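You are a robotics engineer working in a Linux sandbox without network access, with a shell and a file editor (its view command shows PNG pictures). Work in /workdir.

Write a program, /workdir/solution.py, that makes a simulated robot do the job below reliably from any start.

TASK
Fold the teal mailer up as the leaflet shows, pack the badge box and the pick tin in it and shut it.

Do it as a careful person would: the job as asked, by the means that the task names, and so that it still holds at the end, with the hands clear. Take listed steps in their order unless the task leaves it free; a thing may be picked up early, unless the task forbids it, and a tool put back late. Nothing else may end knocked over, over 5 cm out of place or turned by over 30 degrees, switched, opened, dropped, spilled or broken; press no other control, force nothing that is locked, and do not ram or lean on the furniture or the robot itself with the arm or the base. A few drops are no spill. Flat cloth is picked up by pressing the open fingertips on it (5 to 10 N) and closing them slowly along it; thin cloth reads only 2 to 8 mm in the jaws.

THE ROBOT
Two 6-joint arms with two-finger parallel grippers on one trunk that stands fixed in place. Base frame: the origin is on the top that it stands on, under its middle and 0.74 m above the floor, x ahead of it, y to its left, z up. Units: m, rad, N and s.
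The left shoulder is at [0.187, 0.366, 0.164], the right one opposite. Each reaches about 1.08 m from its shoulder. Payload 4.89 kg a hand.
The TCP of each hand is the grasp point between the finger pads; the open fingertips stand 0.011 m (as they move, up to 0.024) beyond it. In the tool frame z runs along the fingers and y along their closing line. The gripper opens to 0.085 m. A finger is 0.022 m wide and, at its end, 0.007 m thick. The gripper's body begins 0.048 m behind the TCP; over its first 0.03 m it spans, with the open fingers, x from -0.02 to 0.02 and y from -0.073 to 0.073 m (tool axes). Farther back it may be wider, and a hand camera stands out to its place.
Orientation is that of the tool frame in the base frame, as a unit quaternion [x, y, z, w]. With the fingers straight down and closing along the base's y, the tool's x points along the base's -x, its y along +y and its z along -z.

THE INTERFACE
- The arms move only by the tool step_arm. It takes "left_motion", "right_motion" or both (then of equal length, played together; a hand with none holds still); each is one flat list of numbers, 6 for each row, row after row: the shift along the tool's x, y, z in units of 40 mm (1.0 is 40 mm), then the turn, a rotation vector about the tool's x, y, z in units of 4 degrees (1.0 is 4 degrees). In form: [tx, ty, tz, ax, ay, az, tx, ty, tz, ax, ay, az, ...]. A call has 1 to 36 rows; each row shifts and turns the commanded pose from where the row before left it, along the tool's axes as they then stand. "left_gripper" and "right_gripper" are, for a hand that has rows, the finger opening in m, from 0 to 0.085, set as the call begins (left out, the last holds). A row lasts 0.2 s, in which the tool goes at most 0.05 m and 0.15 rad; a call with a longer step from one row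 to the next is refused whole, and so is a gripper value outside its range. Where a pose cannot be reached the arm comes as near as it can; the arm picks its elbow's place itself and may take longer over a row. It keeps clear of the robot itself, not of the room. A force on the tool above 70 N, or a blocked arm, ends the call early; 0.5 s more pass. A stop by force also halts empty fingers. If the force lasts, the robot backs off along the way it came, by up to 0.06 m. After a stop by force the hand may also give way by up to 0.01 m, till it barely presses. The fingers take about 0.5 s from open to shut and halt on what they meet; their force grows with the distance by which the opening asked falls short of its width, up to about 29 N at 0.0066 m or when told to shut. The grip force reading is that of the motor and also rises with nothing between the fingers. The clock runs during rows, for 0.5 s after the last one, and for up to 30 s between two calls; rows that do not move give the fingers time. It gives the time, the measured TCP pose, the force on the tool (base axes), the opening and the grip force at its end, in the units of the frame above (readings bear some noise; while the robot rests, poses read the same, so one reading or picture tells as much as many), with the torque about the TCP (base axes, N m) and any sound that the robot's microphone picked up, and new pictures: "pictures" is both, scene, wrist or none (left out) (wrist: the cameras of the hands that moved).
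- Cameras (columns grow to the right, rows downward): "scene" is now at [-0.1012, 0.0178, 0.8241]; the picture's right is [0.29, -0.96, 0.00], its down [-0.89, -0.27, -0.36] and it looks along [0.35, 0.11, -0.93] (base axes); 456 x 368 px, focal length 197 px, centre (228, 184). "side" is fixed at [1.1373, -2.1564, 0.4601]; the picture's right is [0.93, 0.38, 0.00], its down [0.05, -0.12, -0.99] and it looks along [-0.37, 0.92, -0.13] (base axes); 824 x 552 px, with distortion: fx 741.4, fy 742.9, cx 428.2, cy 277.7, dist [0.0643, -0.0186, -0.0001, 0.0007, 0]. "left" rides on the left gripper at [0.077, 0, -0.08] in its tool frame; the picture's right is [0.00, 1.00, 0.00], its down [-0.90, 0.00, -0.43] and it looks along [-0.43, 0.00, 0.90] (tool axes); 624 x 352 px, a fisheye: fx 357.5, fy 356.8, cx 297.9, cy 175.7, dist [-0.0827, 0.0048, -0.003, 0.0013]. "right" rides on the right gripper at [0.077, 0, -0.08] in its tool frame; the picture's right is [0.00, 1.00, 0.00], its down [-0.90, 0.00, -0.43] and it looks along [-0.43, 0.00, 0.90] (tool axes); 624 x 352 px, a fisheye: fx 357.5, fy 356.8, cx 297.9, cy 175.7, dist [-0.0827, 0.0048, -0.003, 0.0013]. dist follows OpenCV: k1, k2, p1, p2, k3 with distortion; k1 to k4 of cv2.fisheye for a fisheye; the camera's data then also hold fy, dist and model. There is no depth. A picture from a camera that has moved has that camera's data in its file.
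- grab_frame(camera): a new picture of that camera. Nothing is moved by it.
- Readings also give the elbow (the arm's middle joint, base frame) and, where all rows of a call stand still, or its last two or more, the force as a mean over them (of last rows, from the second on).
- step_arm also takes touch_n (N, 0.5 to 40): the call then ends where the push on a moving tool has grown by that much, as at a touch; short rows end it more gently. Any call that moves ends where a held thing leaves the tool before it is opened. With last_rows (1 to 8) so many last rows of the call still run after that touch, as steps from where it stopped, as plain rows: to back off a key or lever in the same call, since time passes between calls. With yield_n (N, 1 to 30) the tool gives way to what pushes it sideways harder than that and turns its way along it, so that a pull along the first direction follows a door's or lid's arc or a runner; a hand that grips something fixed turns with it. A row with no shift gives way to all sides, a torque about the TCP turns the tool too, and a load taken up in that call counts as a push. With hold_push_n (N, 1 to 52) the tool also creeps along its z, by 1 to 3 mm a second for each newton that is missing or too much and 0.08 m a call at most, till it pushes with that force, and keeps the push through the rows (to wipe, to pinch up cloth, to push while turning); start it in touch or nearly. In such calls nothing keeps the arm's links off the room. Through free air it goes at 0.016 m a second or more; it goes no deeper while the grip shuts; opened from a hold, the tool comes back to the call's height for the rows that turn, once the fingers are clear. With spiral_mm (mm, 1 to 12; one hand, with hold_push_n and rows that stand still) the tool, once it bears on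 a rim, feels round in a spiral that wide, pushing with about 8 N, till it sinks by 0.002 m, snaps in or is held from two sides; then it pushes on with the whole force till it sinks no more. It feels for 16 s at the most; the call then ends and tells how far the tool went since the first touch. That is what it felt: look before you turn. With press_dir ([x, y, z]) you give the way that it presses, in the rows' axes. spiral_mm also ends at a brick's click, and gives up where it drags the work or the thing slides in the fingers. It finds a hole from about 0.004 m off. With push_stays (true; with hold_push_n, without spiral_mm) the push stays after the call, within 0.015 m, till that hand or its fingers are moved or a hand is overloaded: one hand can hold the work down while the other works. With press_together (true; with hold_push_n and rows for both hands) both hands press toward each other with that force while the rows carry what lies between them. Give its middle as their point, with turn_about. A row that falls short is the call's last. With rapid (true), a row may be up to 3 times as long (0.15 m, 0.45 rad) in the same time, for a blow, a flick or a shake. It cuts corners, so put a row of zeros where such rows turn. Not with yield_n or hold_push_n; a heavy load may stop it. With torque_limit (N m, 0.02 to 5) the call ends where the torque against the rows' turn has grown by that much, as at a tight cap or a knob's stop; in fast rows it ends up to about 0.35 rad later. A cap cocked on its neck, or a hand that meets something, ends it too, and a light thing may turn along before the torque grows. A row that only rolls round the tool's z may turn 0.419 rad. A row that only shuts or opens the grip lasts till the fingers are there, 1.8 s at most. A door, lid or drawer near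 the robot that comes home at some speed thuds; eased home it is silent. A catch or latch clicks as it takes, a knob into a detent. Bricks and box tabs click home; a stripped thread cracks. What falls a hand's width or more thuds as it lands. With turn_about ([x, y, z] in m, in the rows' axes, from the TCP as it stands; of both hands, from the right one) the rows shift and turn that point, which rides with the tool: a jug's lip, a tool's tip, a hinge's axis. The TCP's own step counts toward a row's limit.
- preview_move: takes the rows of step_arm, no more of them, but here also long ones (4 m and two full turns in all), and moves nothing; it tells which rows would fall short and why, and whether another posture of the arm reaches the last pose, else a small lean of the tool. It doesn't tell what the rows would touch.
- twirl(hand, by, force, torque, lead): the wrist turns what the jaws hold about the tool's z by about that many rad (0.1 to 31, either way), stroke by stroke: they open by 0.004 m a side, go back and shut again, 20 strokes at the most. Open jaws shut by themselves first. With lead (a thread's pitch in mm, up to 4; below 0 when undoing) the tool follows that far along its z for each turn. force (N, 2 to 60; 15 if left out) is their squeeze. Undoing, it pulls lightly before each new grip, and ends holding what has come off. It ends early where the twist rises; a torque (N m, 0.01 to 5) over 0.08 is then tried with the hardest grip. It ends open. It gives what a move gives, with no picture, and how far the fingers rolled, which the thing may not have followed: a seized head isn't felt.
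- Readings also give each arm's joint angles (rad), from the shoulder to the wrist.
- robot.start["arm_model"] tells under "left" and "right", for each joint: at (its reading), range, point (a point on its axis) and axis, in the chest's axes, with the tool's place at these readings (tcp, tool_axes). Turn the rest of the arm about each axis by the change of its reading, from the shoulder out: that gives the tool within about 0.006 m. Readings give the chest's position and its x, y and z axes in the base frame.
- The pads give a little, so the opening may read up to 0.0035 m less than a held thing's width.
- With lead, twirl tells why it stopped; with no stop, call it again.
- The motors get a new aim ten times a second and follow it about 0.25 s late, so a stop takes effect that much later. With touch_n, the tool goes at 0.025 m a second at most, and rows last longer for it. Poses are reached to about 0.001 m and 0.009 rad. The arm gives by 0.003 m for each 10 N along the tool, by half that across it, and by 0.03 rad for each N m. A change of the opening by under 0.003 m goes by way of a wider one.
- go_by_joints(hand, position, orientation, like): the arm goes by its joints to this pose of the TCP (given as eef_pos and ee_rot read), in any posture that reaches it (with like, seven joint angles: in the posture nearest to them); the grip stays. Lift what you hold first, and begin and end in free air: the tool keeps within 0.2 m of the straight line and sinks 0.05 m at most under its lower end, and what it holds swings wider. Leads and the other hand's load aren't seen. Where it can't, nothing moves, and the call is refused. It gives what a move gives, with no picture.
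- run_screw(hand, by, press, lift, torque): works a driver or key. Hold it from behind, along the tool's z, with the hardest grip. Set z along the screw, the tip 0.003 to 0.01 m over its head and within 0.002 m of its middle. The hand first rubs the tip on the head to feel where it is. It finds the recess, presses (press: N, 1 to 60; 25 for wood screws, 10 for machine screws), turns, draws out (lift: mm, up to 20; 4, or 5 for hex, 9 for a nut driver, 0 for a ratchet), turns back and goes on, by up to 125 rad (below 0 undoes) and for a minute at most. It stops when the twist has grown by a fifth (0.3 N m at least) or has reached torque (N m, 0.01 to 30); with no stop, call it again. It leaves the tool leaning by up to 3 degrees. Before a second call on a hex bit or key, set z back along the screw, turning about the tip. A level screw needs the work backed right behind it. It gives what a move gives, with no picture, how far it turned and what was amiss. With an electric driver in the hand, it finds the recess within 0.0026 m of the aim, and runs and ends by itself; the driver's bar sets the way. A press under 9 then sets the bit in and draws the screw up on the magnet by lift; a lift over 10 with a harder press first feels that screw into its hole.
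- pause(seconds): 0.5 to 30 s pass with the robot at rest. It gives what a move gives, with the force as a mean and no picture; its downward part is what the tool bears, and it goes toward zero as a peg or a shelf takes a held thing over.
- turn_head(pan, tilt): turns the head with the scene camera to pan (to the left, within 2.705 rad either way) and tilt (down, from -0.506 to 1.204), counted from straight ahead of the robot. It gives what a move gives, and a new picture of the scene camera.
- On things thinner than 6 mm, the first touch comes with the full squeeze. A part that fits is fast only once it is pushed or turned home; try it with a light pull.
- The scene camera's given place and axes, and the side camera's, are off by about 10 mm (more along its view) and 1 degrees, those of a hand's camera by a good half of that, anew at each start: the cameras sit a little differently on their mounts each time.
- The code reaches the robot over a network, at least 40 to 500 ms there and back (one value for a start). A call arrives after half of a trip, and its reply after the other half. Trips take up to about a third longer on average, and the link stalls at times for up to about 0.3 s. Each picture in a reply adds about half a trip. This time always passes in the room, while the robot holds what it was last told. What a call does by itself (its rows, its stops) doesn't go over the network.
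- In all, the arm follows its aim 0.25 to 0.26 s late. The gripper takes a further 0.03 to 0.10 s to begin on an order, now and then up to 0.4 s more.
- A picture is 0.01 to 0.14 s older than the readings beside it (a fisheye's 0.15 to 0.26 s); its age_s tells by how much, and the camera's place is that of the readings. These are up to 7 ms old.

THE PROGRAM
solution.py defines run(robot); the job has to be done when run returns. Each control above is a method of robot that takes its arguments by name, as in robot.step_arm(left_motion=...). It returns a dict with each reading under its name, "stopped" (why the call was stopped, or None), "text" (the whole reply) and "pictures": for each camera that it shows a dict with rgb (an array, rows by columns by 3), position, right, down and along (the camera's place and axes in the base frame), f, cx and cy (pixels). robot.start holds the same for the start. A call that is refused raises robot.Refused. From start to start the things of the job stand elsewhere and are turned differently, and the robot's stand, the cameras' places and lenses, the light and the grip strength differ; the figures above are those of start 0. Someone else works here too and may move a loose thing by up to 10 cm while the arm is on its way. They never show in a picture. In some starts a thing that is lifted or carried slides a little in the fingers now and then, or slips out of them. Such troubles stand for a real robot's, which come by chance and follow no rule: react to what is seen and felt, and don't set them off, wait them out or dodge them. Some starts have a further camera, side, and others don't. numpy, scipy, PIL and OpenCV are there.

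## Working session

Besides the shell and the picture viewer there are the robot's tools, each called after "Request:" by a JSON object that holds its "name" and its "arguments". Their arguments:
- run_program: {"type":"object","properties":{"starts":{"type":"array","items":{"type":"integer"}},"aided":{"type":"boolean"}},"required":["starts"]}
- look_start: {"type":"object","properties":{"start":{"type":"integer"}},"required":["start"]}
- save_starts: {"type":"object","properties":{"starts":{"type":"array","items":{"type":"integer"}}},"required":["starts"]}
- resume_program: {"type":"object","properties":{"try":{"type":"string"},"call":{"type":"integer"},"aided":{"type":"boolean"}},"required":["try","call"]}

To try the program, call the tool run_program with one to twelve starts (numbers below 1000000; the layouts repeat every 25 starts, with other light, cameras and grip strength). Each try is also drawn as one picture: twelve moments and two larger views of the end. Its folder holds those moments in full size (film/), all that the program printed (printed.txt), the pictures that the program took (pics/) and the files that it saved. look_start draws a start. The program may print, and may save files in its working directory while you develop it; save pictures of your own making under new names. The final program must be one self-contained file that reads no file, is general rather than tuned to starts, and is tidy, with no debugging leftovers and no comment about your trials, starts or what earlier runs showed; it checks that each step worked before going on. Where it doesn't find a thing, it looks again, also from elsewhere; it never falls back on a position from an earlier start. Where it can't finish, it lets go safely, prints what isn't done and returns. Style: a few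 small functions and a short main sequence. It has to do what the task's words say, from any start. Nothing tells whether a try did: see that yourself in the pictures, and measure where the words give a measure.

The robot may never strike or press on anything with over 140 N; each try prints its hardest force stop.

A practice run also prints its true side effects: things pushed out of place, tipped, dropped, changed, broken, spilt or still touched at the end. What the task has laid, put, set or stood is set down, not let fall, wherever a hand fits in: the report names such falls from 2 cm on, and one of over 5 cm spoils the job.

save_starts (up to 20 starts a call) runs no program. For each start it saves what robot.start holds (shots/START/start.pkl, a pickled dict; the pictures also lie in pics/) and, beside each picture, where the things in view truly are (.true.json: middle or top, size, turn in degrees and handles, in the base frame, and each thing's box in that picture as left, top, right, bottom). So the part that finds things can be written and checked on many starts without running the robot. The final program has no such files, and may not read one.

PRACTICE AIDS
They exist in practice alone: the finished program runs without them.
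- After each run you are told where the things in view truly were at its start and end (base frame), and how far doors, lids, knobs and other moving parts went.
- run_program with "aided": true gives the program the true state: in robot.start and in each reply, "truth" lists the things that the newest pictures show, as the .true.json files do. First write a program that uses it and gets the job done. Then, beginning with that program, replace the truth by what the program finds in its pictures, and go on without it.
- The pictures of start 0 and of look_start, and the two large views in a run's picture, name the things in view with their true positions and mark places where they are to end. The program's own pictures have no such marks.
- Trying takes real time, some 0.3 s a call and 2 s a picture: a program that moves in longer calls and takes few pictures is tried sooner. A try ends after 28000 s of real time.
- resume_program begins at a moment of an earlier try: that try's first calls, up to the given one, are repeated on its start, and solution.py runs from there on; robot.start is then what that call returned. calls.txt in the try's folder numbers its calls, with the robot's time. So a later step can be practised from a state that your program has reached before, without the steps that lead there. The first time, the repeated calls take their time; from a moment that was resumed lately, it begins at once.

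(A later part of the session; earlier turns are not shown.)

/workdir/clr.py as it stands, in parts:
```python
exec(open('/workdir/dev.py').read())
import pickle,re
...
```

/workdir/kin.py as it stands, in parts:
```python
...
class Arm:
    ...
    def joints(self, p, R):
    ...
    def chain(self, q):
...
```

```bash
cd /workdir; cat > rig.py <<'E'
HANDS = ("left", "right")
LINK_RADII = np.array([70, 65, 58, 63, 48, 51, 51, 45, 40, 20, 12, 12, 25]) / 1000
POST = np.array([[[0, 0, 0], [0, 0, 0.22]], [[0, 0, 0.22], [-0.1, 0, 0.8]],
                 [[0, 0, 0.08], [0.05, 0, 0.08]], [[-0.1, 0, 0.78], [-0.1, 0, 0.84]]], float)
POST_RADII = np.array([0.045, 0.032, 0.032, 0.11])


class Stuck(Exception):
    """A step cannot be carried out as planned."""


def reach(gap):
    """How far the fingertips stand beyond the TCP at an opening."""
    return np.sqrt(0.0575 ** 2 - (gap / 2 - 0.0055) ** 2) - 0.033


def capsules(arm, q, gap):
    """End points of the capsules that enclose an arm, from its column to its hand camera."""
    P, R = arm.chain(q)
    at = lambda x, y, z: P[..., 7, :] + R @ np.array([x, y, z])
    wide, tip = 0.043 + 0.14 * gap, gap / 2 + 0.002
    ends = [(P[..., 0, :] * [1, 1, 0], P[..., 0, :])] + [(P[..., i, :], P[..., i + 1, :]) for i in range(6)]
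    ends += [(P[..., 6, :], at(0, 0, -0.16)), (at(0, 0, -0.16), at(0, 0, -0.09)),
             (at(0, -wide, -0.068), at(0, wide, -0.068)), (at(0, -tip, 0.005), at(0, -wide, -0.06)),
             (at(0, tip, 0.005), at(0, wide, -0.06)), (at(0.03, 0, -0.12), at(0.08, 0, -0.095))]
    return np.stack([np.stack(e, -2) for e in ends], -3)


def apart(a, radii_a, b, radii_b):
    """Least distance between two sets of capsules."""
    p, q = a[..., :, None, 0, :], b[..., None, :, 0, :]
    d, e, r = a[..., :, None, 1, :] - p, b[..., None, :, 1, :] - q, p - q
    dd, ee, de, dr, er = dot(d, d), dot(e, e) + 1e-12, dot(d, e), dot(d, r), dot(e, r)
    s = np.clip((de * er - ee * dr) / (dd * ee - de * de + 1e-12), 0, 1)
    t = np.clip((de * s + er) / ee, 0, 1)
    s = np.clip((de * t - dr) / dd, 0, 1)
    between = np.linalg.norm(r + s[..., None] * d - t[..., None] * e, axis=-1)
    return (between - radii_a[:, None] - radii_b).min((-2, -1))


def freedom(arm, q, links):
    """Room left to the joint limits, the head post and the arm's own lower links, in metres."""
    limits = np.minimum(q - arm.range[:, 0], arm.range[:, 1] - q).min(-1) * 0.2
    bent = (np.sin(q[..., 4]) - 0.3) * 0.2
    post = apart(links[..., 2:, :, :], LINK_RADII[2:], POST, POST_RADII)
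    own = apart(links[..., 6:, :, :], LINK_RADII[6:], links[..., :3, :, :], LINK_RADII[:3])
    return np.nan_to_num(np.min([limits, bent, post, own], 0), nan=-1.0)


class Rig:
    """Both arms: keeps the commanded poses, plans free moves and sends rows."""

    def __init__(self, robot, model):
        self.robot, self.last = robot, robot.start
        chest = np.array(robot.start["chest position"])
        self.arms = {h: Arm(model[h], chest) for h in HANDS}
        self.gap = {h: min(max(robot.start[h + "_finger_gap"], 0.0), 0.085) for h in HANDS}
        self.aim = {h: self.pose(h) for h in HANDS}
        self.things = np.zeros((0, 3))
        self.random = np.random.default_rng(0)

    def pose(self, hand):
        return np.array(self.last[hand + "_eef_pos"]), Rotation.from_quat(self.last[hand + "_ee_rot"]).as_matrix()

    def force(self, hand):
        return np.array(self.last[hand + "_force"])

    def links(self, hand):
        arm = self.arms[hand]
        return capsules(arm, arm.joints(*self.pose(hand)), self.gap[hand])

    def rows(self, hand, way, step, turn):
        p, R = self.aim[hand]
        rows = []
        for q, Q in way:
            twist = Rotation.from_matrix(R.T @ Q).as_rotvec()
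            n = max(1, int(np.ceil(max(np.linalg.norm(q - p) / step, np.linalg.norm(twist) / turn))))
            shift, spin = (q - p) / n, Rotation.from_rotvec(twist / n).as_matrix()
            for _ in range(n):
                row = np.r_[R.T @ shift / 0.04, twist / n / np.radians(4)]
                p, R = p + shift, R @ spin
                rows.append((row, (p, R)))
        return rows

    def follow(self, hand, way, gap=None, step=0.045, turn=0.14, **options):
        """Lead the TCP through poses. Returns why it was stopped, or None."""
        if gap is not None:
            self.gap[hand] = float(gap)
        rows = self.rows(hand, way, step, turn)
        for i in range(0, len(rows), 36):
            part = rows[i:i + 36]
            motion = {hand + "_motion": [float(v) for row, _ in part for v in row], hand + "_gripper": self.gap[hand]}
            self.last = self.robot.step_arm(**motion, **options)
            self.aim[hand] = part[-1][1]
            missed = np.linalg.norm(self.pose(hand)[0] - self.aim[hand][0]) > 0.015
            if self.last["stopped"] or missed:
                self.aim[hand] = self.pose(hand)
                return self.last["stopped"] or "fell short"
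        return None

    def wait(self, hand, rows=2, gap=None, **options):
        return self.follow(hand, [self.aim[hand]] * rows, gap, **options)

    def settle(self, hand, within=0.0008):
        """In free air, take out the difference between the commanded and the measured pose."""
        goal = self.aim[hand]
        for _ in range(2):
            p, R = self.pose(hand)
            if np.linalg.norm(p - goal[0]) < within and np.abs(R - goal[1]).max() < 0.012:
                return
            self.aim[hand] = p, R
            self.follow(hand, [goal])

    def room(self, hand, q, gap):
        """Room around the arm, in metres, for each posture in q."""
        arm, other = self.arms[hand], HANDS[hand == "left"]
        links = capsules(arm, q, gap)
        room = np.minimum(freedom(arm, q, links), apart(links[:, 2:], LINK_RADII[2:], self.links(other), LINK_RADII))
        room = np.minimum(room, (links[:, 4:, :, 2].min(-1) - LINK_RADII[4:]).min(-1))
        if len(self.things):
            spots = np.stack([self.things] * 2, 1)
            room = np.minimum(room, apart(links[:, 4:], LINK_RADII[4:], spots, np.full(len(spots), 0.005)))
        return np.nan_to_num(room, nan=-1.0)

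    def route(self, hand, goal, gap):
        """Postures of a clear way to a pose: straight in the joints if possible, else by detours."""
        arm = self.arms[hand]
        lifted = lambda pose, by: arm.joints(pose[0] + UP * by, pose[1])
        first, last = lifted(self.aim[hand], 0), lifted(goal, 0)
        if not np.isfinite(first + last).all():
            raise Stuck(f"the {hand} arm cannot reach the pose")
        ends = self.room(hand, np.array([first, last]), gap)
        if ends[1] < -0.012:
            raise Stuck(f"there is no room for the {hand} arm")
        routes = [[first, last]]
        for a, b in itertools.product((0, 0.05, 0.11, 0.2), repeat=2):
            routes.append([first, lifted(self.aim[hand], a), lifted(goal, b), last])
        for route in routes[1:] * 25:
            side = self.random.normal(0, [0.45, 0.2, 0.3, 0.3, 0.1, 0.5])
            share = self.random.uniform(0.2, 0.8)
            routes.append(route[:2] + [route[1] * share + route[2] * (1 - share) + side] + route[2:])
        pace = np.array([3.0, 3.0, 2.5, 1.5, 1.2, 1.0])
        length = lambda a, b: np.linalg.norm((b - a) * pace)
        routes = [r for r in routes if np.isfinite(r).all()]
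        for route in sorted(routes, key=lambda r: sum(map(length, r, r[1:]))):
            q = np.vstack([np.linspace(a, b, int(length(a, b) / 0.07) + 2)[1:] for a, b in zip(route, route[1:])])
            gone = np.cumsum([length(a, b) for a, b in zip(np.vstack([first, q]), q)])
            need = np.minimum(0.02, np.minimum(ends[0] + 0.03 * gone, ends[1] + 0.03 * (gone[-1] - gone)) - 0.002)
            if all((self.room(hand, q[i::4], gap) >= need[i::4]).all() for i in range(min(4, len(q)))):
                return q
        raise Stuck(f"there is no clear way for the {hand} arm")

    def travel(self, hand, goal, gap=None):
        """Move through free air to a pose."""
        gap = self.gap[hand] if gap is None else gap
        for _ in range(3):
            P, R = self.arms[hand].chain(self.route(hand, goal, max(gap, self.gap[hand])))
            way, (p, Q) = [], self.aim[hand]
            for i in range(len(P) - 1):
                if np.linalg.norm(P[i + 1, -1] - p) > 0.045 or np.trace(Q.T @ R[i + 1]) < 1 + 2 * np.cos(0.14):
                    p, Q = P[i, -1], R[i]
                    way.append((p, Q))
            if not self.follow(hand, way + [goal], gap):
                return
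        raise Stuck(f"the {hand} arm was held up on its way")
E
cat > model.py <<'E'
def mirrored(half):
    return half + [(-x, y) for x, y in reversed(half)]


def arc(x, y, radius, first, last):
    return [(x + radius * np.cos(a), y + radius * np.sin(a)) for a in np.radians(np.linspace(first, last, 5))]


def blank():
    """The flat mailer in mm. For each panel: its parent, a point of its crease, its direction, its outline."""
    panels = {
        "base": (None, None, None, mirrored([(83, -52.5), (83, 52.5)])),
        "front": ("base", (0, -52.5), (0, -1), mirrored(arc(0, -111, 11, 90, 0) + [(80.5, -111), (80.5, -52.5)])),
        "back": ("base", (0, 52.5), (0, 1), mirrored([(80.5, 52.5), (80.5, 111.5)])),
        "lid": ("back", (0, 111.5), (0, 1), mirrored([(72.5, 111.5), (72.5, 213.5)])),
        "tuck": ("lid", (0, 213.5), (0, 1), mirrored([(67.5, 213.5)] + arc(47.5, 246, 20, 0, 90))),
    }
    ear = [(79.5, 55.5), (124, 55.5), (128, 59.5), (128, 92.5), (103, 107), (79.5, 108.5)]
    sides = {
        "front ear": ("front", 79.5, [(x, -y) for x, y in ear]),
        "back ear": ("back", 79.5, ear),
        "wing": ("lid", 72.4, [(72.4, 114), (84.4, 116.5), (99.4, 126.5), (112.4, 141.5), (122, 157.5),
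                               (122, 189.5), (72.4, 205.5)]),
        "outer": ("base", 83, [(83, -53.5), (142.5, -53.5), (142.5, 53.5), (83, 53.5)]),
        "top": ("outer", 142.5, [(142.5, -53.5), (149, -53.5), (149, 53.5), (142.5, 53.5)]),
        "inner": ("top", 149, [(149, -50), (206.5, -46.5), (206.5, 46.5), (149, 50)]),
    }
    for side, mark in ((1, "+"), (-1, "-")):
        for name, (parent, x, outline) in sides.items():
            parent += mark if parent in sides else ""
            panels[name + mark] = (parent, (side * x, 0), (side, 0), [(side * a, b) for a, b in outline])
    return panels


PANELS = blank()
CREASES = [name for name in PANELS if name != "base"]


def turned(axis, degrees):
    return Rotation.from_rotvec(np.multiply(axis, np.radians(degrees))).as_matrix()


def placed(angles):
    """For each panel, the rotation and shift that take its flat mid-plane to its folded place (mm)."""
    out = {"base": (np.eye(3), 1.5 * UP)}
    for name in CREASES:
        parent, point, (dx, dy), _ = PANELS[name]
        R, t = out[parent]
        fold, point = turned((dy, -dx, 0), angles.get(name, 0.0)), np.array([*point, 0.0])
        out[name] = R @ fold, t + R @ (point - fold @ point)
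    return out


class Frame:
    """Where something lies on the table; its own points are in mm."""

    def __init__(self, x, y, yaw):
        self.origin, self.yaw = np.array([x, y, 0.0]), yaw
        self.R = turned(UP, yaw)

    def point(self, p):
        return self.origin + np.asarray(p, float) @ self.R.T / 1000

    def local(self, p):
        return (p - self.origin) @ self.R * 1000


def surface(angles):
    """Points spread over the folded mailer (mm)."""
    points = []
    for name, (R, t) in placed(angles).items():
        outline = np.array(PANELS[name][3], np.float32)
        low, high = outline.min(0), outline.max(0)
        grid = itertools.product(*(np.linspace(a, b, int((b - a) / 28) + 2) for a, b in zip(low, high)))
        flat = [p for p in grid if cv2.pointPolygonTest(outline, p, True) > -4]
        points.append(np.array(flat) @ R[:, :2].T + t)
    return np.vstack(points)
E
cat > dev.py <<'E'
# experiment helpers (aided)
import itertools, cv2, time, pickle
for _f in('kin','rig','model'): exec(open(f'/workdir/{_f}.py').read())
np.set_printoptions(precision=3,suppress=True,linewidth=200)
TN={'front wall':'front','back wall':'back','lid':'lid','tuck flap':'tuck'}
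for _w,_m in(('left','-'),('right','+')):
    for _a,_b in(('front ear','front ear'),('back ear','back ear'),('outer wall','outer'),('wall top','top'),('inner wall','inner'),('lid wing','wing')): TN[f'{_w} {_a}']=_b+_m
SH={n:{'front':'F','back':'B','front ear':'eF','back ear':'eB','outer':'o','top':'t','inner':'i','wing':'w'}.get(n.rstrip('+-'),n.rstrip('+-'))+n[len(n.rstrip('+-')):] for n in CREASES}
def angles(r): return {TN[t['name'][12:]]:t['now'] for t in r.get('truth',[]) if 'moves' in t and t['name'][12:] in TN}
def thing(r,n):
    for t in r.get('truth',[]):
        if t['name']==n: return t
def fit_truth(r,old=None):
    A=[];B=[];ys=[]; PIV={'front':(0,-52.5),'back':(0,52.5),'outer-':(-83,0),'outer+':(83,0)}
    for t in r.get('truth',[]):
        n=TN.get(t['name'][12:]) if 'moves' in t else None
        if t['name']=='teal mailer': A.append((0,0));B.append(t['centre'][:2]); ys.append((t['yaw'],0.7))
        elif n in PIV: A.append(PIV[n]);B.append(t['pivot'][:2])
        if n in('outer+','outer-'): ys.append((np.degrees(np.arctan2(t['axis'][1],t['axis'][0]))+(90 if n=='outer+' else -90),1.5))
    if not ys: return old
    A=np.array(A)/1000;B=np.array(B); a=A-A.mean(0); q=B-B.mean(0)
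    if len(A)>2: ys.append((np.degrees(np.arctan2((a[:,0]*q[:,1]-a[:,1]*q[:,0]).sum(),(a*q).sum())),1.))
    yaw=np.degrees(np.angle(sum(w*np.exp(1j*np.radians(y)) for y,w in ys)))
    return Frame(*(B.mean(0)-turned(UP,yaw)[:2,:2]@A.mean(0)),yaw)
def tool(cam,lean=(0,0)):
    a=np.radians(cam); x=np.array([np.cos(a),np.sin(a),0]); R=np.column_stack([x,np.cross(-UP,x),-UP])
    return Rotation.from_rotvec(np.radians([-lean[1],lean[0],0])).as_matrix()@R
def fv(v,k=0): return '('+' '.join(f'{x:.{k}f}' for x in v)+')'
cs=lambda a:np.array([np.cos(np.radians(a)),np.sin(np.radians(a))])
class E(Rig):
    def __init__(s,robot,cams=('scene',)):
        Rig.__init__(s,robot,pickle.load(open('/workdir/shots/4/start.pkl','rb'))['arm_model'])
        s.M=None; s.prev={}; s.A={}; s.t0=time.time(); s.snap(*cams); s.refit(); s.prev=dict(s.A)
    def snap(s,*cams):
        T={t['name']:t for t in s.last.get('truth',[])}
        for c in cams: T.update({t['name']:t for t in s.robot.grab_frame(camera=c)['truth']})
        s.last=dict(s.last,truth=list(T.values())); s.A.update(angles(s.last))
    def refit(s,quiet=False):
        s.M=fit_truth(s.last,s.M)
        if not quiet: print('M',fv(s.M.origin[:2],4),round(s.M.yaw,1))
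    def world(s,h,P,R,off=(0,0,0),g=None):
        Q=s.M.R@R; return s.M.point(P)-Q[:,2]*reach(s.gap[h] if g is None else g/1000)-Q@np.array(off)/1000,Q
    def go(s,h,pts,R,g=None,off=(0,0,0),free=False,**kw):
        Rs=R if isinstance(R,list) else [R]*len(pts); offs=off if isinstance(off,list) else [off]*len(pts)
        way=[s.world(h,P,Q,o,g) for P,Q,o in zip(pts,Rs,offs)]
        A=s.arms[h]; q=A.joints(np.array([w[0] for w in way]),np.array([w[1] for w in way])); L=capsules(A,q,s.gap[h])
        fr=freedom(A,q,L).min(); ot=apart(L[:,2:9],LINK_RADII[2:9],s.links(HANDS[h=='left'])[:9],LINK_RADII[:9]).min()
        if fr<0 or ot<0: print('TIGHT',round(fr,3),round(ot,3),np.degrees(q[-1]).round())
        if fr<-0.02: raise Stuck('ik')
        why=s.follow(h,way,None if g is None else g/1000,**kw)
        if why and 'held thing' in why: print('(held)'); why=s.follow(h,way[-1:],**kw)
        if why: print('STOP',why[:90])
        if why and kw.get('touch_n',20)>=12: s.show('stopped',h,offs[-1]); raise Stuck(why)
        if free: s.settle(h)
    def over(s,h,P,R,g=None,off=(0,0,0)):
        s.A.update(angles(s.last)); s.things=s.M.point(surface(s.A)); s.travel(h,s.world(h,P,R,off,g),None if g is None else g/1000)
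    def up(s,h,d=60,g=None,along=False):
        p,R=s.aim[h]; w=[(p+(-R[:,2] if along else UP)*d/1000,R)]
        if s.follow(h,w,None if g is None else g/1000,step=0.03): print('(held)'); s.follow(h,w,step=0.03)
        s.aim[h]=s.pose(h)
    def park(s,h):
        s.A.update(angles(s.last)); s.things=s.M.point(surface(s.A)); s.travel(h,(np.array([0.42,0.36 if h=='left' else -0.36,0.22]),tool(180)))
    def hold(s,h,P,R,g=40,n=25,high=40):
        P=np.array(P,float)+[0,0,11*abs(R[2,0])]; s.over(h,P+[0,0,high],R,g)
        s.go(h,[P+[0,0,12],P+[0,0,2]],R,step=0.03,free=True)
        s.wait(h,5,hold_push_n=n,push_stays=True,press_dir=[float(v) for v in R.T@[0,0,-1]]); s.aim[h]=s.pose(h)
    def F(s,h): return s.M.R.T@s.force(h)
    def at(s,h,off=(0,0,0)):
        p,R=s.pose(h); return s.M.local(p+R[:,2]*reach(s.last[h+'_finger_gap'])+R@np.array(off)/1000)
    def show(s,tag,h='right',off=(0,0,0),all=False):
        r=s.last; m=thing(r,'teal mailer'); s.A.update(angles(r))
        ch={k:v for k,v in s.A.items() if abs(v-s.prev.get(k,0))>0.9 or (all and abs(v)>1)}; s.prev.update(ch)
        mv=s.M.local(np.array(m['centre']))[:2] if m else np.zeros(2); dy=(m['yaw']-s.M.yaw+180)%360-180 if m else 0
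        print(tag,h[0],fv(s.at(h,off)),f"g{r[h+'_finger_gap']*1000:.0f}",'F'+fv(s.F(h),1),' '.join(f'{SH[k]}={v:.0f}' for k,v in sorted(ch.items())),(fv(mv)+f'{dy:.0f}/{m["tilt"]:.0f}') if m and (np.abs(mv).max()>1.2 or abs(dy)>1.2 or m['tilt']>0) else '',*[l[:80] for l in r['text'].split('\n') if 'click' in l or 'thud' in l])
    def done(s): print('real',round(time.time()-s.t0),'sim',s.last['time_s'])
E
cat > solution.py <<'E'
exec(open('/workdir/dev.py').read())
def run(robot):
    x=E(robot); h='right'
    R=tool(270); off=(-11,0,0)   # narrow side faces +Y
    x.hold('left',(0,30,3),tool(90,(0,20)),g=40,n=25); x.snap('left'); x.refit(); x.show('hold','left')
    x.over(h,(0,-116,40),R,50,off)
    x.go(h,[(0,-116,12),(0,-116,2)],R,off=off,step=0.03,free=True); x.snap('right'); x.show('down',off=off)
    x.go(h,[(0,-116,-0.3),(0,-111.5,-0.3)],R,off=off,step=0.003); x.show('edge',off=off)
    x.wait(h,5,hold_push_n=8,press_dir=[-1.,0,0]); x.show('pre',off=off)
    x.aim[h]=x.pose(h); Y0=x.at(h,off)[1]
    pv=lambda a,r:(0,-52.5-r*np.cos(np.radians(a))-1.5*np.sin(np.radians(a)),1.2+r*np.sin(np.radians(a))-1.5*np.cos(np.radians(a)))
    x.wait(h,3); x.show('stay',off=off)
    for k in(0,15,30,45):
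        x.go(h,[pv(a,-52.5-Y0-1.5) for a in k+np.arange(3,16,3)],R,off=off); x.show(f'lift{k+15}',off=off)
    x.go(h,[(0,-100,62),(0,-118,55),(0,-118,8)],R,off=off,step=0.02); x.show('out',off=off)
    def edge(a,d): p=pv(a,58.5); return (0,p[1],p[2]-d)
    a0=x.A['front']
    x.go(h,[edge(a,15) for a in np.linspace(a0,60,5)],R,off=off,touch_n=15); x.show('s60',off=off)
    x.go(h,[edge(a,15) for a in np.linspace(60,90,5)[1:]]+[edge(90,15)]*5,R,off=off,touch_n=15); x.show('s90',off=off)
    for a in(110,130,110,90,70,130,150):
        x.go(h,[pv(b,43) for b in np.linspace(x.A['front'],a,4)[1:]],R,off=off,touch_n=15); x.wait(h,8); x.show(f'a{a}',off=off)
    x.go(h,[pv(b,43) for b in np.linspace(150,80,6)[1:]],R,off=off); x.up(h,60); x.show('free',off=off,all=True)
    x.up('left',80,g=46); x.done()
E
```

```text
(no output)
```

Request:
{"name": "run_program", "arguments": {"starts": [4], "aided": true}}

```text
start 4: the program crashed; ended at 58 s after 33 calls; force stops 0; side effects: mailer is still touched; mailer front is still touched; picture: runs/024_start4/film.png
truly, at the start (base frame, m): teal mailer middle [0.301, 0.001, 0.002], turned 112.0 degrees; badge box middle [0.221, -0.269, 0.009], turned -117.0 degrees; teal mailer inside top [0.297, 0.0, 0.003], turned 112.0 degrees; pick tin middle [0.378, 0.355, 0.008], turned -39.0 degrees; teal mailer left inner wall middle [0.369, -0.163, 0.002], turned to 0.0 degrees (shut 90.0, open 0.0); teal mailer left front ear middle [0.415, -0.063, 0.002], turned to -0.0 degrees (shut 90.0, open 0.0); teal mailer left wall top middle [0.357, -0.133, 0.002], turned to 0.0 degrees (shut 90.0, open 0.0); teal mailer left outer wall middle [0.344, -0.103, 0.002], turned to -0.0 degrees (shut 90.0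, open 0.0); teal mailer left back ear middle [0.266, -0.124, 0.002], turned to 0.0 degrees (shut 90.0, open 0.0); teal mailer front wall middle [0.377, 0.033, 0.002], turned to 0.0 degrees (shut 90.0, open 0.0)
truly, at the end (base frame, m): teal mailer middle [0.301, 0.001, 0.002], turned 112.0 degrees; badge box middle [0.221, -0.269, 0.009], turned -117.0 degrees; teal mailer inside top [0.297, -0.001, 0.003], turned 112.0 degrees; pick tin middle [0.378, 0.355, 0.008], turned -39.0 degrees; teal mailer front wall middle [0.34, 0.017, 0.029], turned to 110.4 degrees (shut 90.0, open 0.0); teal mailer back wall middle [0.225, -0.031, 0.002], turned to 0.1 degrees (shut 90.0, open 0.0); teal mailer left front ear middle [0.379, -0.078, 0.028], turned to -0.0 degrees (shut 90.0, open 0.0); teal mailer right front ear middle [0.301, 0.112, 0.028], turned to -0.0 degrees (shut 90.0, open 0.0); teal mailer left back ear middle [0.265, -0.125, 0.002], turned to 0.0 degrees (shut 90.0, open 0.0); teal mailer right back ear middle [0.187, 0.065, 0.002], turned to 0.0 degrees (shut 90.0, open 0.0); teal mailer left outer wall middle [0.344, -0.104, 0.002], turned to 0.0 degrees (shut 90.0, open 0.0); teal mailer right outer wall middle [0.258, 0.105, 0.002], turned to 0.1 degrees (shut 90.0, open 0.0); teal mailer lid middle [0.15, -0.061, 0.002], turned to -0.0 degrees (shut 90.0, open 0.0); teal mailer left wall top middle [0.356, -0.134, 0.002], turned to -0.0 degrees (shut 90.0, open 0.0); teal mailer right wall top middle [0.245, 0.136, 0.002], turned to -0.0 degrees (shut 90.0, open 0.0); teal mailer left lid wing middle [0.186, -0.148, 0.002], turned to -0.0 degrees (shut 90.0, open 0.0)
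truly, parts that move: teal mailer left inner wall turns from 90 (shut) to 0 (open) degrees: 0 at the start, 0 to 0 on the way, 0 at the end; teal mailer left front ear turns from 90 (shut) to 0 (open) degrees: -0 at the start, -0 to -0 on the way, -0 at the end; teal mailer left wall top turns from 90 (shut) to 0 (open) degrees: 0 at the start, 0 to 0 on the way, -0 at the end; teal mailer left outer wall turns from 90 (shut) to 0 (open) degrees: -0 at the start, -0 to -0 on the way, 0 at the end; teal mailer left back ear turns from 90 (shut) to 0 (open) degrees: 0 at the start, 0 to 0 on the way, 0 at the end; teal mailer front wall turns from 90 (shut) to 0 (open) degrees: 0 at the start, 0 to 110.8 on the way, 110.4 at the end; teal mailer back wall turns from 90 (shut) to 0 (open) degrees: -0 at the start, -0 to 0.5 on the way, 0.1 at the end; teal mailer right back ear turns from 90 (shut) to 0 (open) degrees: 0 at the start, 0 to 0 on the way, 0 at the end
M (0.3013 0.0009) 112.3
M (0.3012 0.0010) 112.4
hold l (-2 30 6) g42 F(3.7 0.8 26.2)  
down r (-1 -116 2) g50 F(-0.3 -0.3 0.0)  
edge r (-0 -111 0) g50 F(-0.7 -0.3 0.1)  
pre r (-0 -111 1) g50 F(-1.6 -8.5 0.1)  
stay r (-0 -111 1) g50 F(-1.0 -7.9 0.7)  
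lift15 r (-0 -109 15) g50 F(-1.0 -11.7 -1.1) F=13 
lift30 r (-0 -104 29) g50 F(0.5 -8.8 1.3) F=29 
lift45 r (0 -92 40) g50 F(0.3 0.6 -0.5) F=13 
lift60 r (-1 -80 49) g50 F(-0.2 -0.5 -0.3)  
out r (1 -115 7) g50 F(0.8 0.0 0.6)  
s60 r (-0 -83 37) g50 F(1.1 -5.2 2.9) F=59 
s90 r (-1 -53 45) g50 F(0.9 -3.3 -0.1) F=90 
TIGHT 0.05 -0.004 [  42.   16.  116.  133.   90. -160.]
a110 r (-0 -39 43) g50 F(-0.2 -3.2 0.3) F=109 
TIGHT 0.052 -0.018 [  43.   16.  118.  134.   90. -160.]
a130 r (-0 -39 43) g50 F(-0.3 -2.8 0.7)  
TIGHT 0.051 -0.004 [  42.   16.  116.  133.   90. -160.]
a110 r (1 -51 50) g50 F(-0.7 -2.3 -0.3) F=93 
a90 r (0 -65 51) g50 F(-0.0 -0.9 -0.4) F=78 
a70 r (-0 -79 48) g50 F(-0.5 -0.3 -0.8) F=64 
TIGHT 0.049 -0.018 [  43.   16.  118.  134.   90. -160.]
a130 r (0 -37 43) g50 F(-0.7 -2.2 2.1) F=111 
TIGHT 0.052 -0.031 [  43.   16.  120.  137.   90. -159.]
STOP fell short
stopped r (-0 -38 43) g50 F(0.6 -1.8 1.8)  
Traceback (most recent call last):
  File "solution.py", line 21, in run
    x.go(h,[pv(b,43) for b in np.linspace(x.A['front'],a,4)[1:]],R,off=off,touch_n=15); x.wait(h,8); x.show(f'a{a}',off=off)
    ~~~~^^^^^^^^^^^^^^^^^^^^^^^^^^^^^^^^^^^^^^^^^^^^^^^^^^^^^^^^^^^^^^^^^^^^^^^^^^^^^^
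  File "<string>", line 53, in go
<run_path>.Stuck: fell short
```

```bash
cd /workdir; ls -la; cat kin.py; cat rig.py
```

```text
total 84
drwxr-xr-x  7 agent agent 4096 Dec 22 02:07 .
drwxr-xr-x 22 root  root  4096 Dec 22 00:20 ..
-rw-r--r--  1 agent agent 2061 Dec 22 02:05 clr.py
-rw-r--r--  1 agent agent 5572 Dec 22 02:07 dev.py
-rw-r--r--  1 agent agent 2729 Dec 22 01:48 kin.py
-rw-r--r--  1 agent agent 7159 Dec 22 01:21 lib0.py
-rw-r--r--  1 agent agent 3285 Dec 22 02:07 model.py
drwxr-xr-x  2 agent agent 4096 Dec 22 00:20 pics
-rw-r--r--  1 agent agent 1842 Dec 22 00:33 rect.py
-rw-r--r--  1 agent agent 8330 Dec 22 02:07 rig.py
drwxr-xr-x 25 agent agent 4096 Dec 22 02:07 runs
-rw-r--r--  1 agent agent  968 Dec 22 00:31 sheet.py
drwxr-xr-x 27 agent agent 4096 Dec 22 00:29 shots
-rw-r--r--  1 agent agent 1595 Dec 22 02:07 solution.py
drwxr-xr-x  3 agent agent 4096 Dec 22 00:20 start0
drwxr-xr-x  2 agent agent 4096 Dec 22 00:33 tmp
-rw-r--r--  1 agent agent  750 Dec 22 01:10 tops.py
import numpy as np
from scipy.spatial.transform import Rotation
UP = np.array([0.0, 0.0, 1.0])
def unit(v):
    v = np.asarray(v, float)
    return v / np.linalg.norm(v, axis=-1, keepdims=True)
def dot(a, b):
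    return (a * b).sum(-1)
class Arm:
    def __init__(self, model, chest):
        p = np.array(model["point"]) + chest
        axis = np.array(model["axis"])
        self.base = p[0]
        self.flip = np.array([1.0, axis[0][2], 1.0])
        across = unit(axis[1]) * self.flip[1]
        flat = lambda v: np.linalg.norm(v - across * (v @ across))
        self.upper, self.fore = flat(p[3] - p[1]), flat(p[4] - p[3])
        self.offset = (p[5] - p[0]) @ across
        self.link = (p[6] - p[5]) @ unit(axis[5]) * -self.flip[1]
        self.tool = (model["tcp"] + chest - p[5]) @ np.array(model["tool_axes"])[2]
        self.range = np.array(model["range"])[[0, 1, 3, 4, 5, 6]]
    def joints(self, p, R):
        x, z = R[..., 0] * self.flip, R[..., 2] * self.flip
        w = (p - self.base) * self.flip - self.tool * z
        with np.errstate(invalid="ignore"):
            pan = np.arctan2(w[..., 1], w[..., 0]) - np.arcsin(self.offset / np.hypot(w[..., 0], w[..., 1]))
            f = np.stack([np.cos(pan), np.sin(pan), 0 * pan], -1)
            n = np.cross(UP, f)
            u = unit(np.cross(z, n))
            a, b = dot(w - self.link * u, f), (w - self.link * u)[..., 2]
            elbow = np.arccos((a * a + b * b - self.upper ** 2 - self.fore ** 2) / (2 * self.upper * self.fore))
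        lift = np.arctan2(a, b) - np.arctan2(self.fore * np.sin(elbow), self.upper + self.fore * np.cos(elbow))
        pitch = np.arctan2(-u[..., 2], dot(u, f))
        roll = np.arctan2(-dot(x, np.cross(z, u)), -dot(x, u))
        return np.stack([pan, lift, elbow, lift + elbow - pitch, np.arccos(dot(z, n)), roll], -1)
    def chain(self, q):
        c = lambda a: np.cos(a)[..., None]
        s = lambda a: np.sin(a)[..., None]
        pan, lift, elbow, wrist, swing, roll = np.moveaxis(q, -1, 0)
        f = np.stack([np.cos(pan), np.sin(pan), 0 * pan], -1)
        n = np.cross(UP, f)
        pitch = lift + elbow - wrist
        u = f * c(pitch) - UP * s(pitch)
        z = -(f * s(pitch) + UP * c(pitch)) * s(swing) + n * c(swing)
        x = -u * c(roll) - np.cross(z, u) * s(roll)
        e = self.upper * (f * s(lift) + UP * c(lift))
        w1 = e + self.fore * (f * s(lift + elbow) + UP * c(lift + elbow))
        w2 = w1 + self.offset * n
        w3 = w2 + self.link * u
        pts = np.stack([0 * n, self.offset * n, e + self.offset * n, e, w1, w2, w3, w3 + self.tool * z], -2)
        x, z = x * self.flip, z * self.flip
        return self.base + pts * self.flip, np.stack([x, np.cross(z, x), z], -1)
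HANDS = ("left", "right")
LINK_RADII = np.array([70, 65, 58, 63, 48, 51, 51, 45, 40, 20, 12, 12, 25]) / 1000
POST = np.array([[[0, 0, 0], [0, 0, 0.22]], [[0, 0, 0.22], [-0.1, 0, 0.8]],
                 [[0, 0, 0.08], [0.05, 0, 0.08]], [[-0.1, 0, 0.78], [-0.1, 0, 0.84]]], float)
POST_RADII = np.array([0.045, 0.032, 0.032, 0.11])


class Stuck(Exception):
    """A step cannot be carried out as planned."""


def reach(gap):
    """How far the fingertips stand beyond the TCP at an opening."""
    return np.sqrt(0.0575 ** 2 - (gap / 2 - 0.0055) ** 2) - 0.033


def capsules(arm, q, gap):
    """End points of the capsules that enclose an arm, from its column to its hand camera."""
    P, R = arm.chain(q)
    at = lambda x, y, z: P[..., 7, :] + R @ np.array([x, y, z])
    wide, tip = 0.043 + 0.14 * gap, gap / 2 + 0.002
    ends = [(P[..., 0, :] * [1, 1, 0], P[..., 0, :])] + [(P[..., i, :], P[..., i + 1, :]) for i in range(6)]
    ends += [(P[..., 6, :], at(0, 0, -0.16)), (at(0, 0, -0.16), at(0, 0, -0.09)),
             (at(0, -wide, -0.068), at(0, wide, -0.068)), (at(0, -tip, 0.005), at(0, -wide, -0.06)),
             (at(0, tip, 0.005), at(0, wide, -0.06)), (at(0.03, 0, -0.12), at(0.08, 0, -0.095))]
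    return np.stack([np.stack(e, -2) for e in ends], -3)


def apart(a, radii_a, b, radii_b):
    """Least distance between two sets of capsules."""
    p, q = a[..., :, None, 0, :], b[..., None, :, 0, :]
    d, e, r = a[..., :, None, 1, :] - p, b[..., None, :, 1, :] - q, p - q
    dd, ee, de, dr, er = dot(d, d), dot(e, e) + 1e-12, dot(d, e), dot(d, r), dot(e, r)
    s = np.clip((de * er - ee * dr) / (dd * ee - de * de + 1e-12), 0, 1)
    t = np.clip((de * s + er) / ee, 0, 1)
    s = np.clip((de * t - dr) / dd, 0, 1)
    between = np.linalg.norm(r + s[..., None] * d - t[..., None] * e, axis=-1)
    return (between - radii_a[:, None] - radii_b).min((-2, -1))


def freedom(arm, q, links):
    """Room left to the joint limits, the head post and the arm's own lower links, in metres."""
    limits = np.minimum(q - arm.range[:, 0], arm.range[:, 1] - q).min(-1) * 0.2
    bent = (np.sin(q[..., 4]) - 0.3) * 0.2
    post = apart(links[..., 2:, :, :], LINK_RADII[2:], POST, POST_RADII)
    own = apart(links[..., 6:, :, :], LINK_RADII[6:], links[..., :3, :, :], LINK_RADII[:3])
    return np.nan_to_num(np.min([limits, bent, post, own], 0), nan=-1.0)


class Rig:
    """Both arms: keeps the commanded poses, plans free moves and sends rows."""

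    def __init__(self, robot, model):
        self.robot, self.last = robot, robot.start
        chest = np.array(robot.start["chest position"])
        self.arms = {h: Arm(model[h], chest) for h in HANDS}
        self.gap = {h: min(max(robot.start[h + "_finger_gap"], 0.0), 0.085) for h in HANDS}
        self.aim = {h: self.pose(h) for h in HANDS}
        self.things = np.zeros((0, 3))
        self.random = np.random.default_rng(0)

    def pose(self, hand):
        return np.array(self.last[hand + "_eef_pos"]), Rotation.from_quat(self.last[hand + "_ee_rot"]).as_matrix()

    def force(self, hand):
        return np.array(self.last[hand + "_force"])

    def links(self, hand):
        arm = self.arms[hand]
        return capsules(arm, arm.joints(*self.pose(hand)), self.gap[hand])

    def rows(self, hand, way, step, turn):
        p, R = self.aim[hand]
        rows = []
        for q, Q in way:
            twist = Rotation.from_matrix(R.T @ Q).as_rotvec()
            n = max(1, int(np.ceil(max(np.linalg.norm(q - p) / step, np.linalg.norm(twist) / turn))))
            shift, spin = (q - p) / n, Rotation.from_rotvec(twist / n).as_matrix()
            for _ in range(n):
                row = np.r_[R.T @ shift / 0.04, twist / n / np.radians(4)]
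                p, R = p + shift, R @ spin
                rows.append((row, (p, R)))
        return rows

    def follow(self, hand, way, gap=None, step=0.045, turn=0.14, **options):
        """Lead the TCP through poses. Returns why it was stopped, or None."""
        if gap is not None:
            self.gap[hand] = float(gap)
        rows = self.rows(hand, way, step, turn)
        for i in range(0, len(rows), 36):
            part = rows[i:i + 36]
            motion = {hand + "_motion": [float(v) for row, _ in part for v in row], hand + "_gripper": self.gap[hand]}
            self.last = self.robot.step_arm(**motion, **options)
            self.aim[hand] = part[-1][1]
            missed = np.linalg.norm(self.pose(hand)[0] - self.aim[hand][0]) > 0.015
            if self.last["stopped"] or missed:
                self.aim[hand] = self.pose(hand)
                return self.last["stopped"] or "fell short"
        return None

    def wait(self, hand, rows=2, gap=None, **options):
        return self.follow(hand, [self.aim[hand]] * rows, gap, **options)

    def settle(self, hand, within=0.0008):
        """In free air, take out the difference between the commanded and the measured pose."""
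        goal = self.aim[hand]
        for _ in range(2):
            p, R = self.pose(hand)
            if np.linalg.norm(p - goal[0]) < within and np.abs(R - goal[1]).max() < 0.012:
                return
            self.aim[hand] = p, R
            self.follow(hand, [goal])

    def room(self, hand, q, gap):
        """Room around the arm, in metres, for each posture in q."""
        arm, other = self.arms[hand], HANDS[hand == "left"]
        links = capsules(arm, q, gap)
        room = np.minimum(freedom(arm, q, links), apart(links[:, 2:], LINK_RADII[2:], self.links(other), LINK_RADII))
        room = np.minimum(room, (links[:, 4:, :, 2].min(-1) - LINK_RADII[4:]).min(-1))
        if len(self.things):
            spots = np.stack([self.things] * 2, 1)
            room = np.minimum(room, apart(links[:, 4:], LINK_RADII[4:], spots, np.full(len(spots), 0.005)))
        return np.nan_to_num(room, nan=-1.0)

    def route(self, hand, goal, gap):
        """Postures of a clear way to a pose: straight in the joints if possible, else by detours."""
        arm = self.arms[hand]
        lifted = lambda pose, by: arm.joints(pose[0] + UP * by, pose[1])
        first, last = lifted(self.aim[hand], 0), lifted(goal, 0)
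        if not np.isfinite(first + last).all():
            raise Stuck(f"the {hand} arm cannot reach the pose")
        ends = self.room(hand, np.array([first, last]), gap)
        if ends[1] < -0.012:
            raise Stuck(f"there is no room for the {hand} arm")
        routes = [[first, last]]
        for a, b in itertools.product((0, 0.05, 0.11, 0.2), repeat=2):
            routes.append([first, lifted(self.aim[hand], a), lifted(goal, b), last])
        for route in routes[1:] * 25:
            side = self.random.normal(0, [0.45, 0.2, 0.3, 0.3, 0.1, 0.5])
            share = self.random.uniform(0.2, 0.8)
            routes.append(route[:2] + [route[1] * share + route[2] * (1 - share) + side] + route[2:])
        pace = np.array([3.0, 3.0, 2.5, 1.5, 1.2, 1.0])
        length = lambda a, b: np.linalg.norm((b - a) * pace)
        routes = [r for r in routes if np.isfinite(r).all()]
        for route in sorted(routes, key=lambda r: sum(map(length, r, r[1:]))):
            q = np.vstack([np.linspace(a, b, int(length(a, b) / 0.07) + 2)[1:] for a, b in zip(route, route[1:])])
            gone = np.cumsum([length(a, b) for a, b in zip(np.vstack([first, q]), q)])
            need = np.minimum(0.02, np.minimum(ends[0] + 0.03 * gone, ends[1] + 0.03 * (gone[-1] - gone)) - 0.002)
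            if all((self.room(hand, q[i::4], gap) >= need[i::4]).all() for i in range(min(4, len(q)))):
                return q
        raise Stuck(f"there is no clear way for the {hand} arm")

    def travel(self, hand, goal, gap=None):
        """Move through free air to a pose."""
        gap = self.gap[hand] if gap is None else gap
        for _ in range(3):
            P, R = self.arms[hand].chain(self.route(hand, goal, max(gap, self.gap[hand])))
            way, (p, Q) = [], self.aim[hand]
            for i in range(len(P) - 1):
                if np.linalg.norm(P[i + 1, -1] - p) > 0.045 or np.trace(Q.T @ R[i + 1]) < 1 + 2 * np.cos(0.14):
                    p, Q = P[i, -1], R[i]
                    way.append((p, Q))
            if not self.follow(hand, way + [goal], gap):
                return
        raise Stuck(f"the {hand} arm was held up on its way")
```

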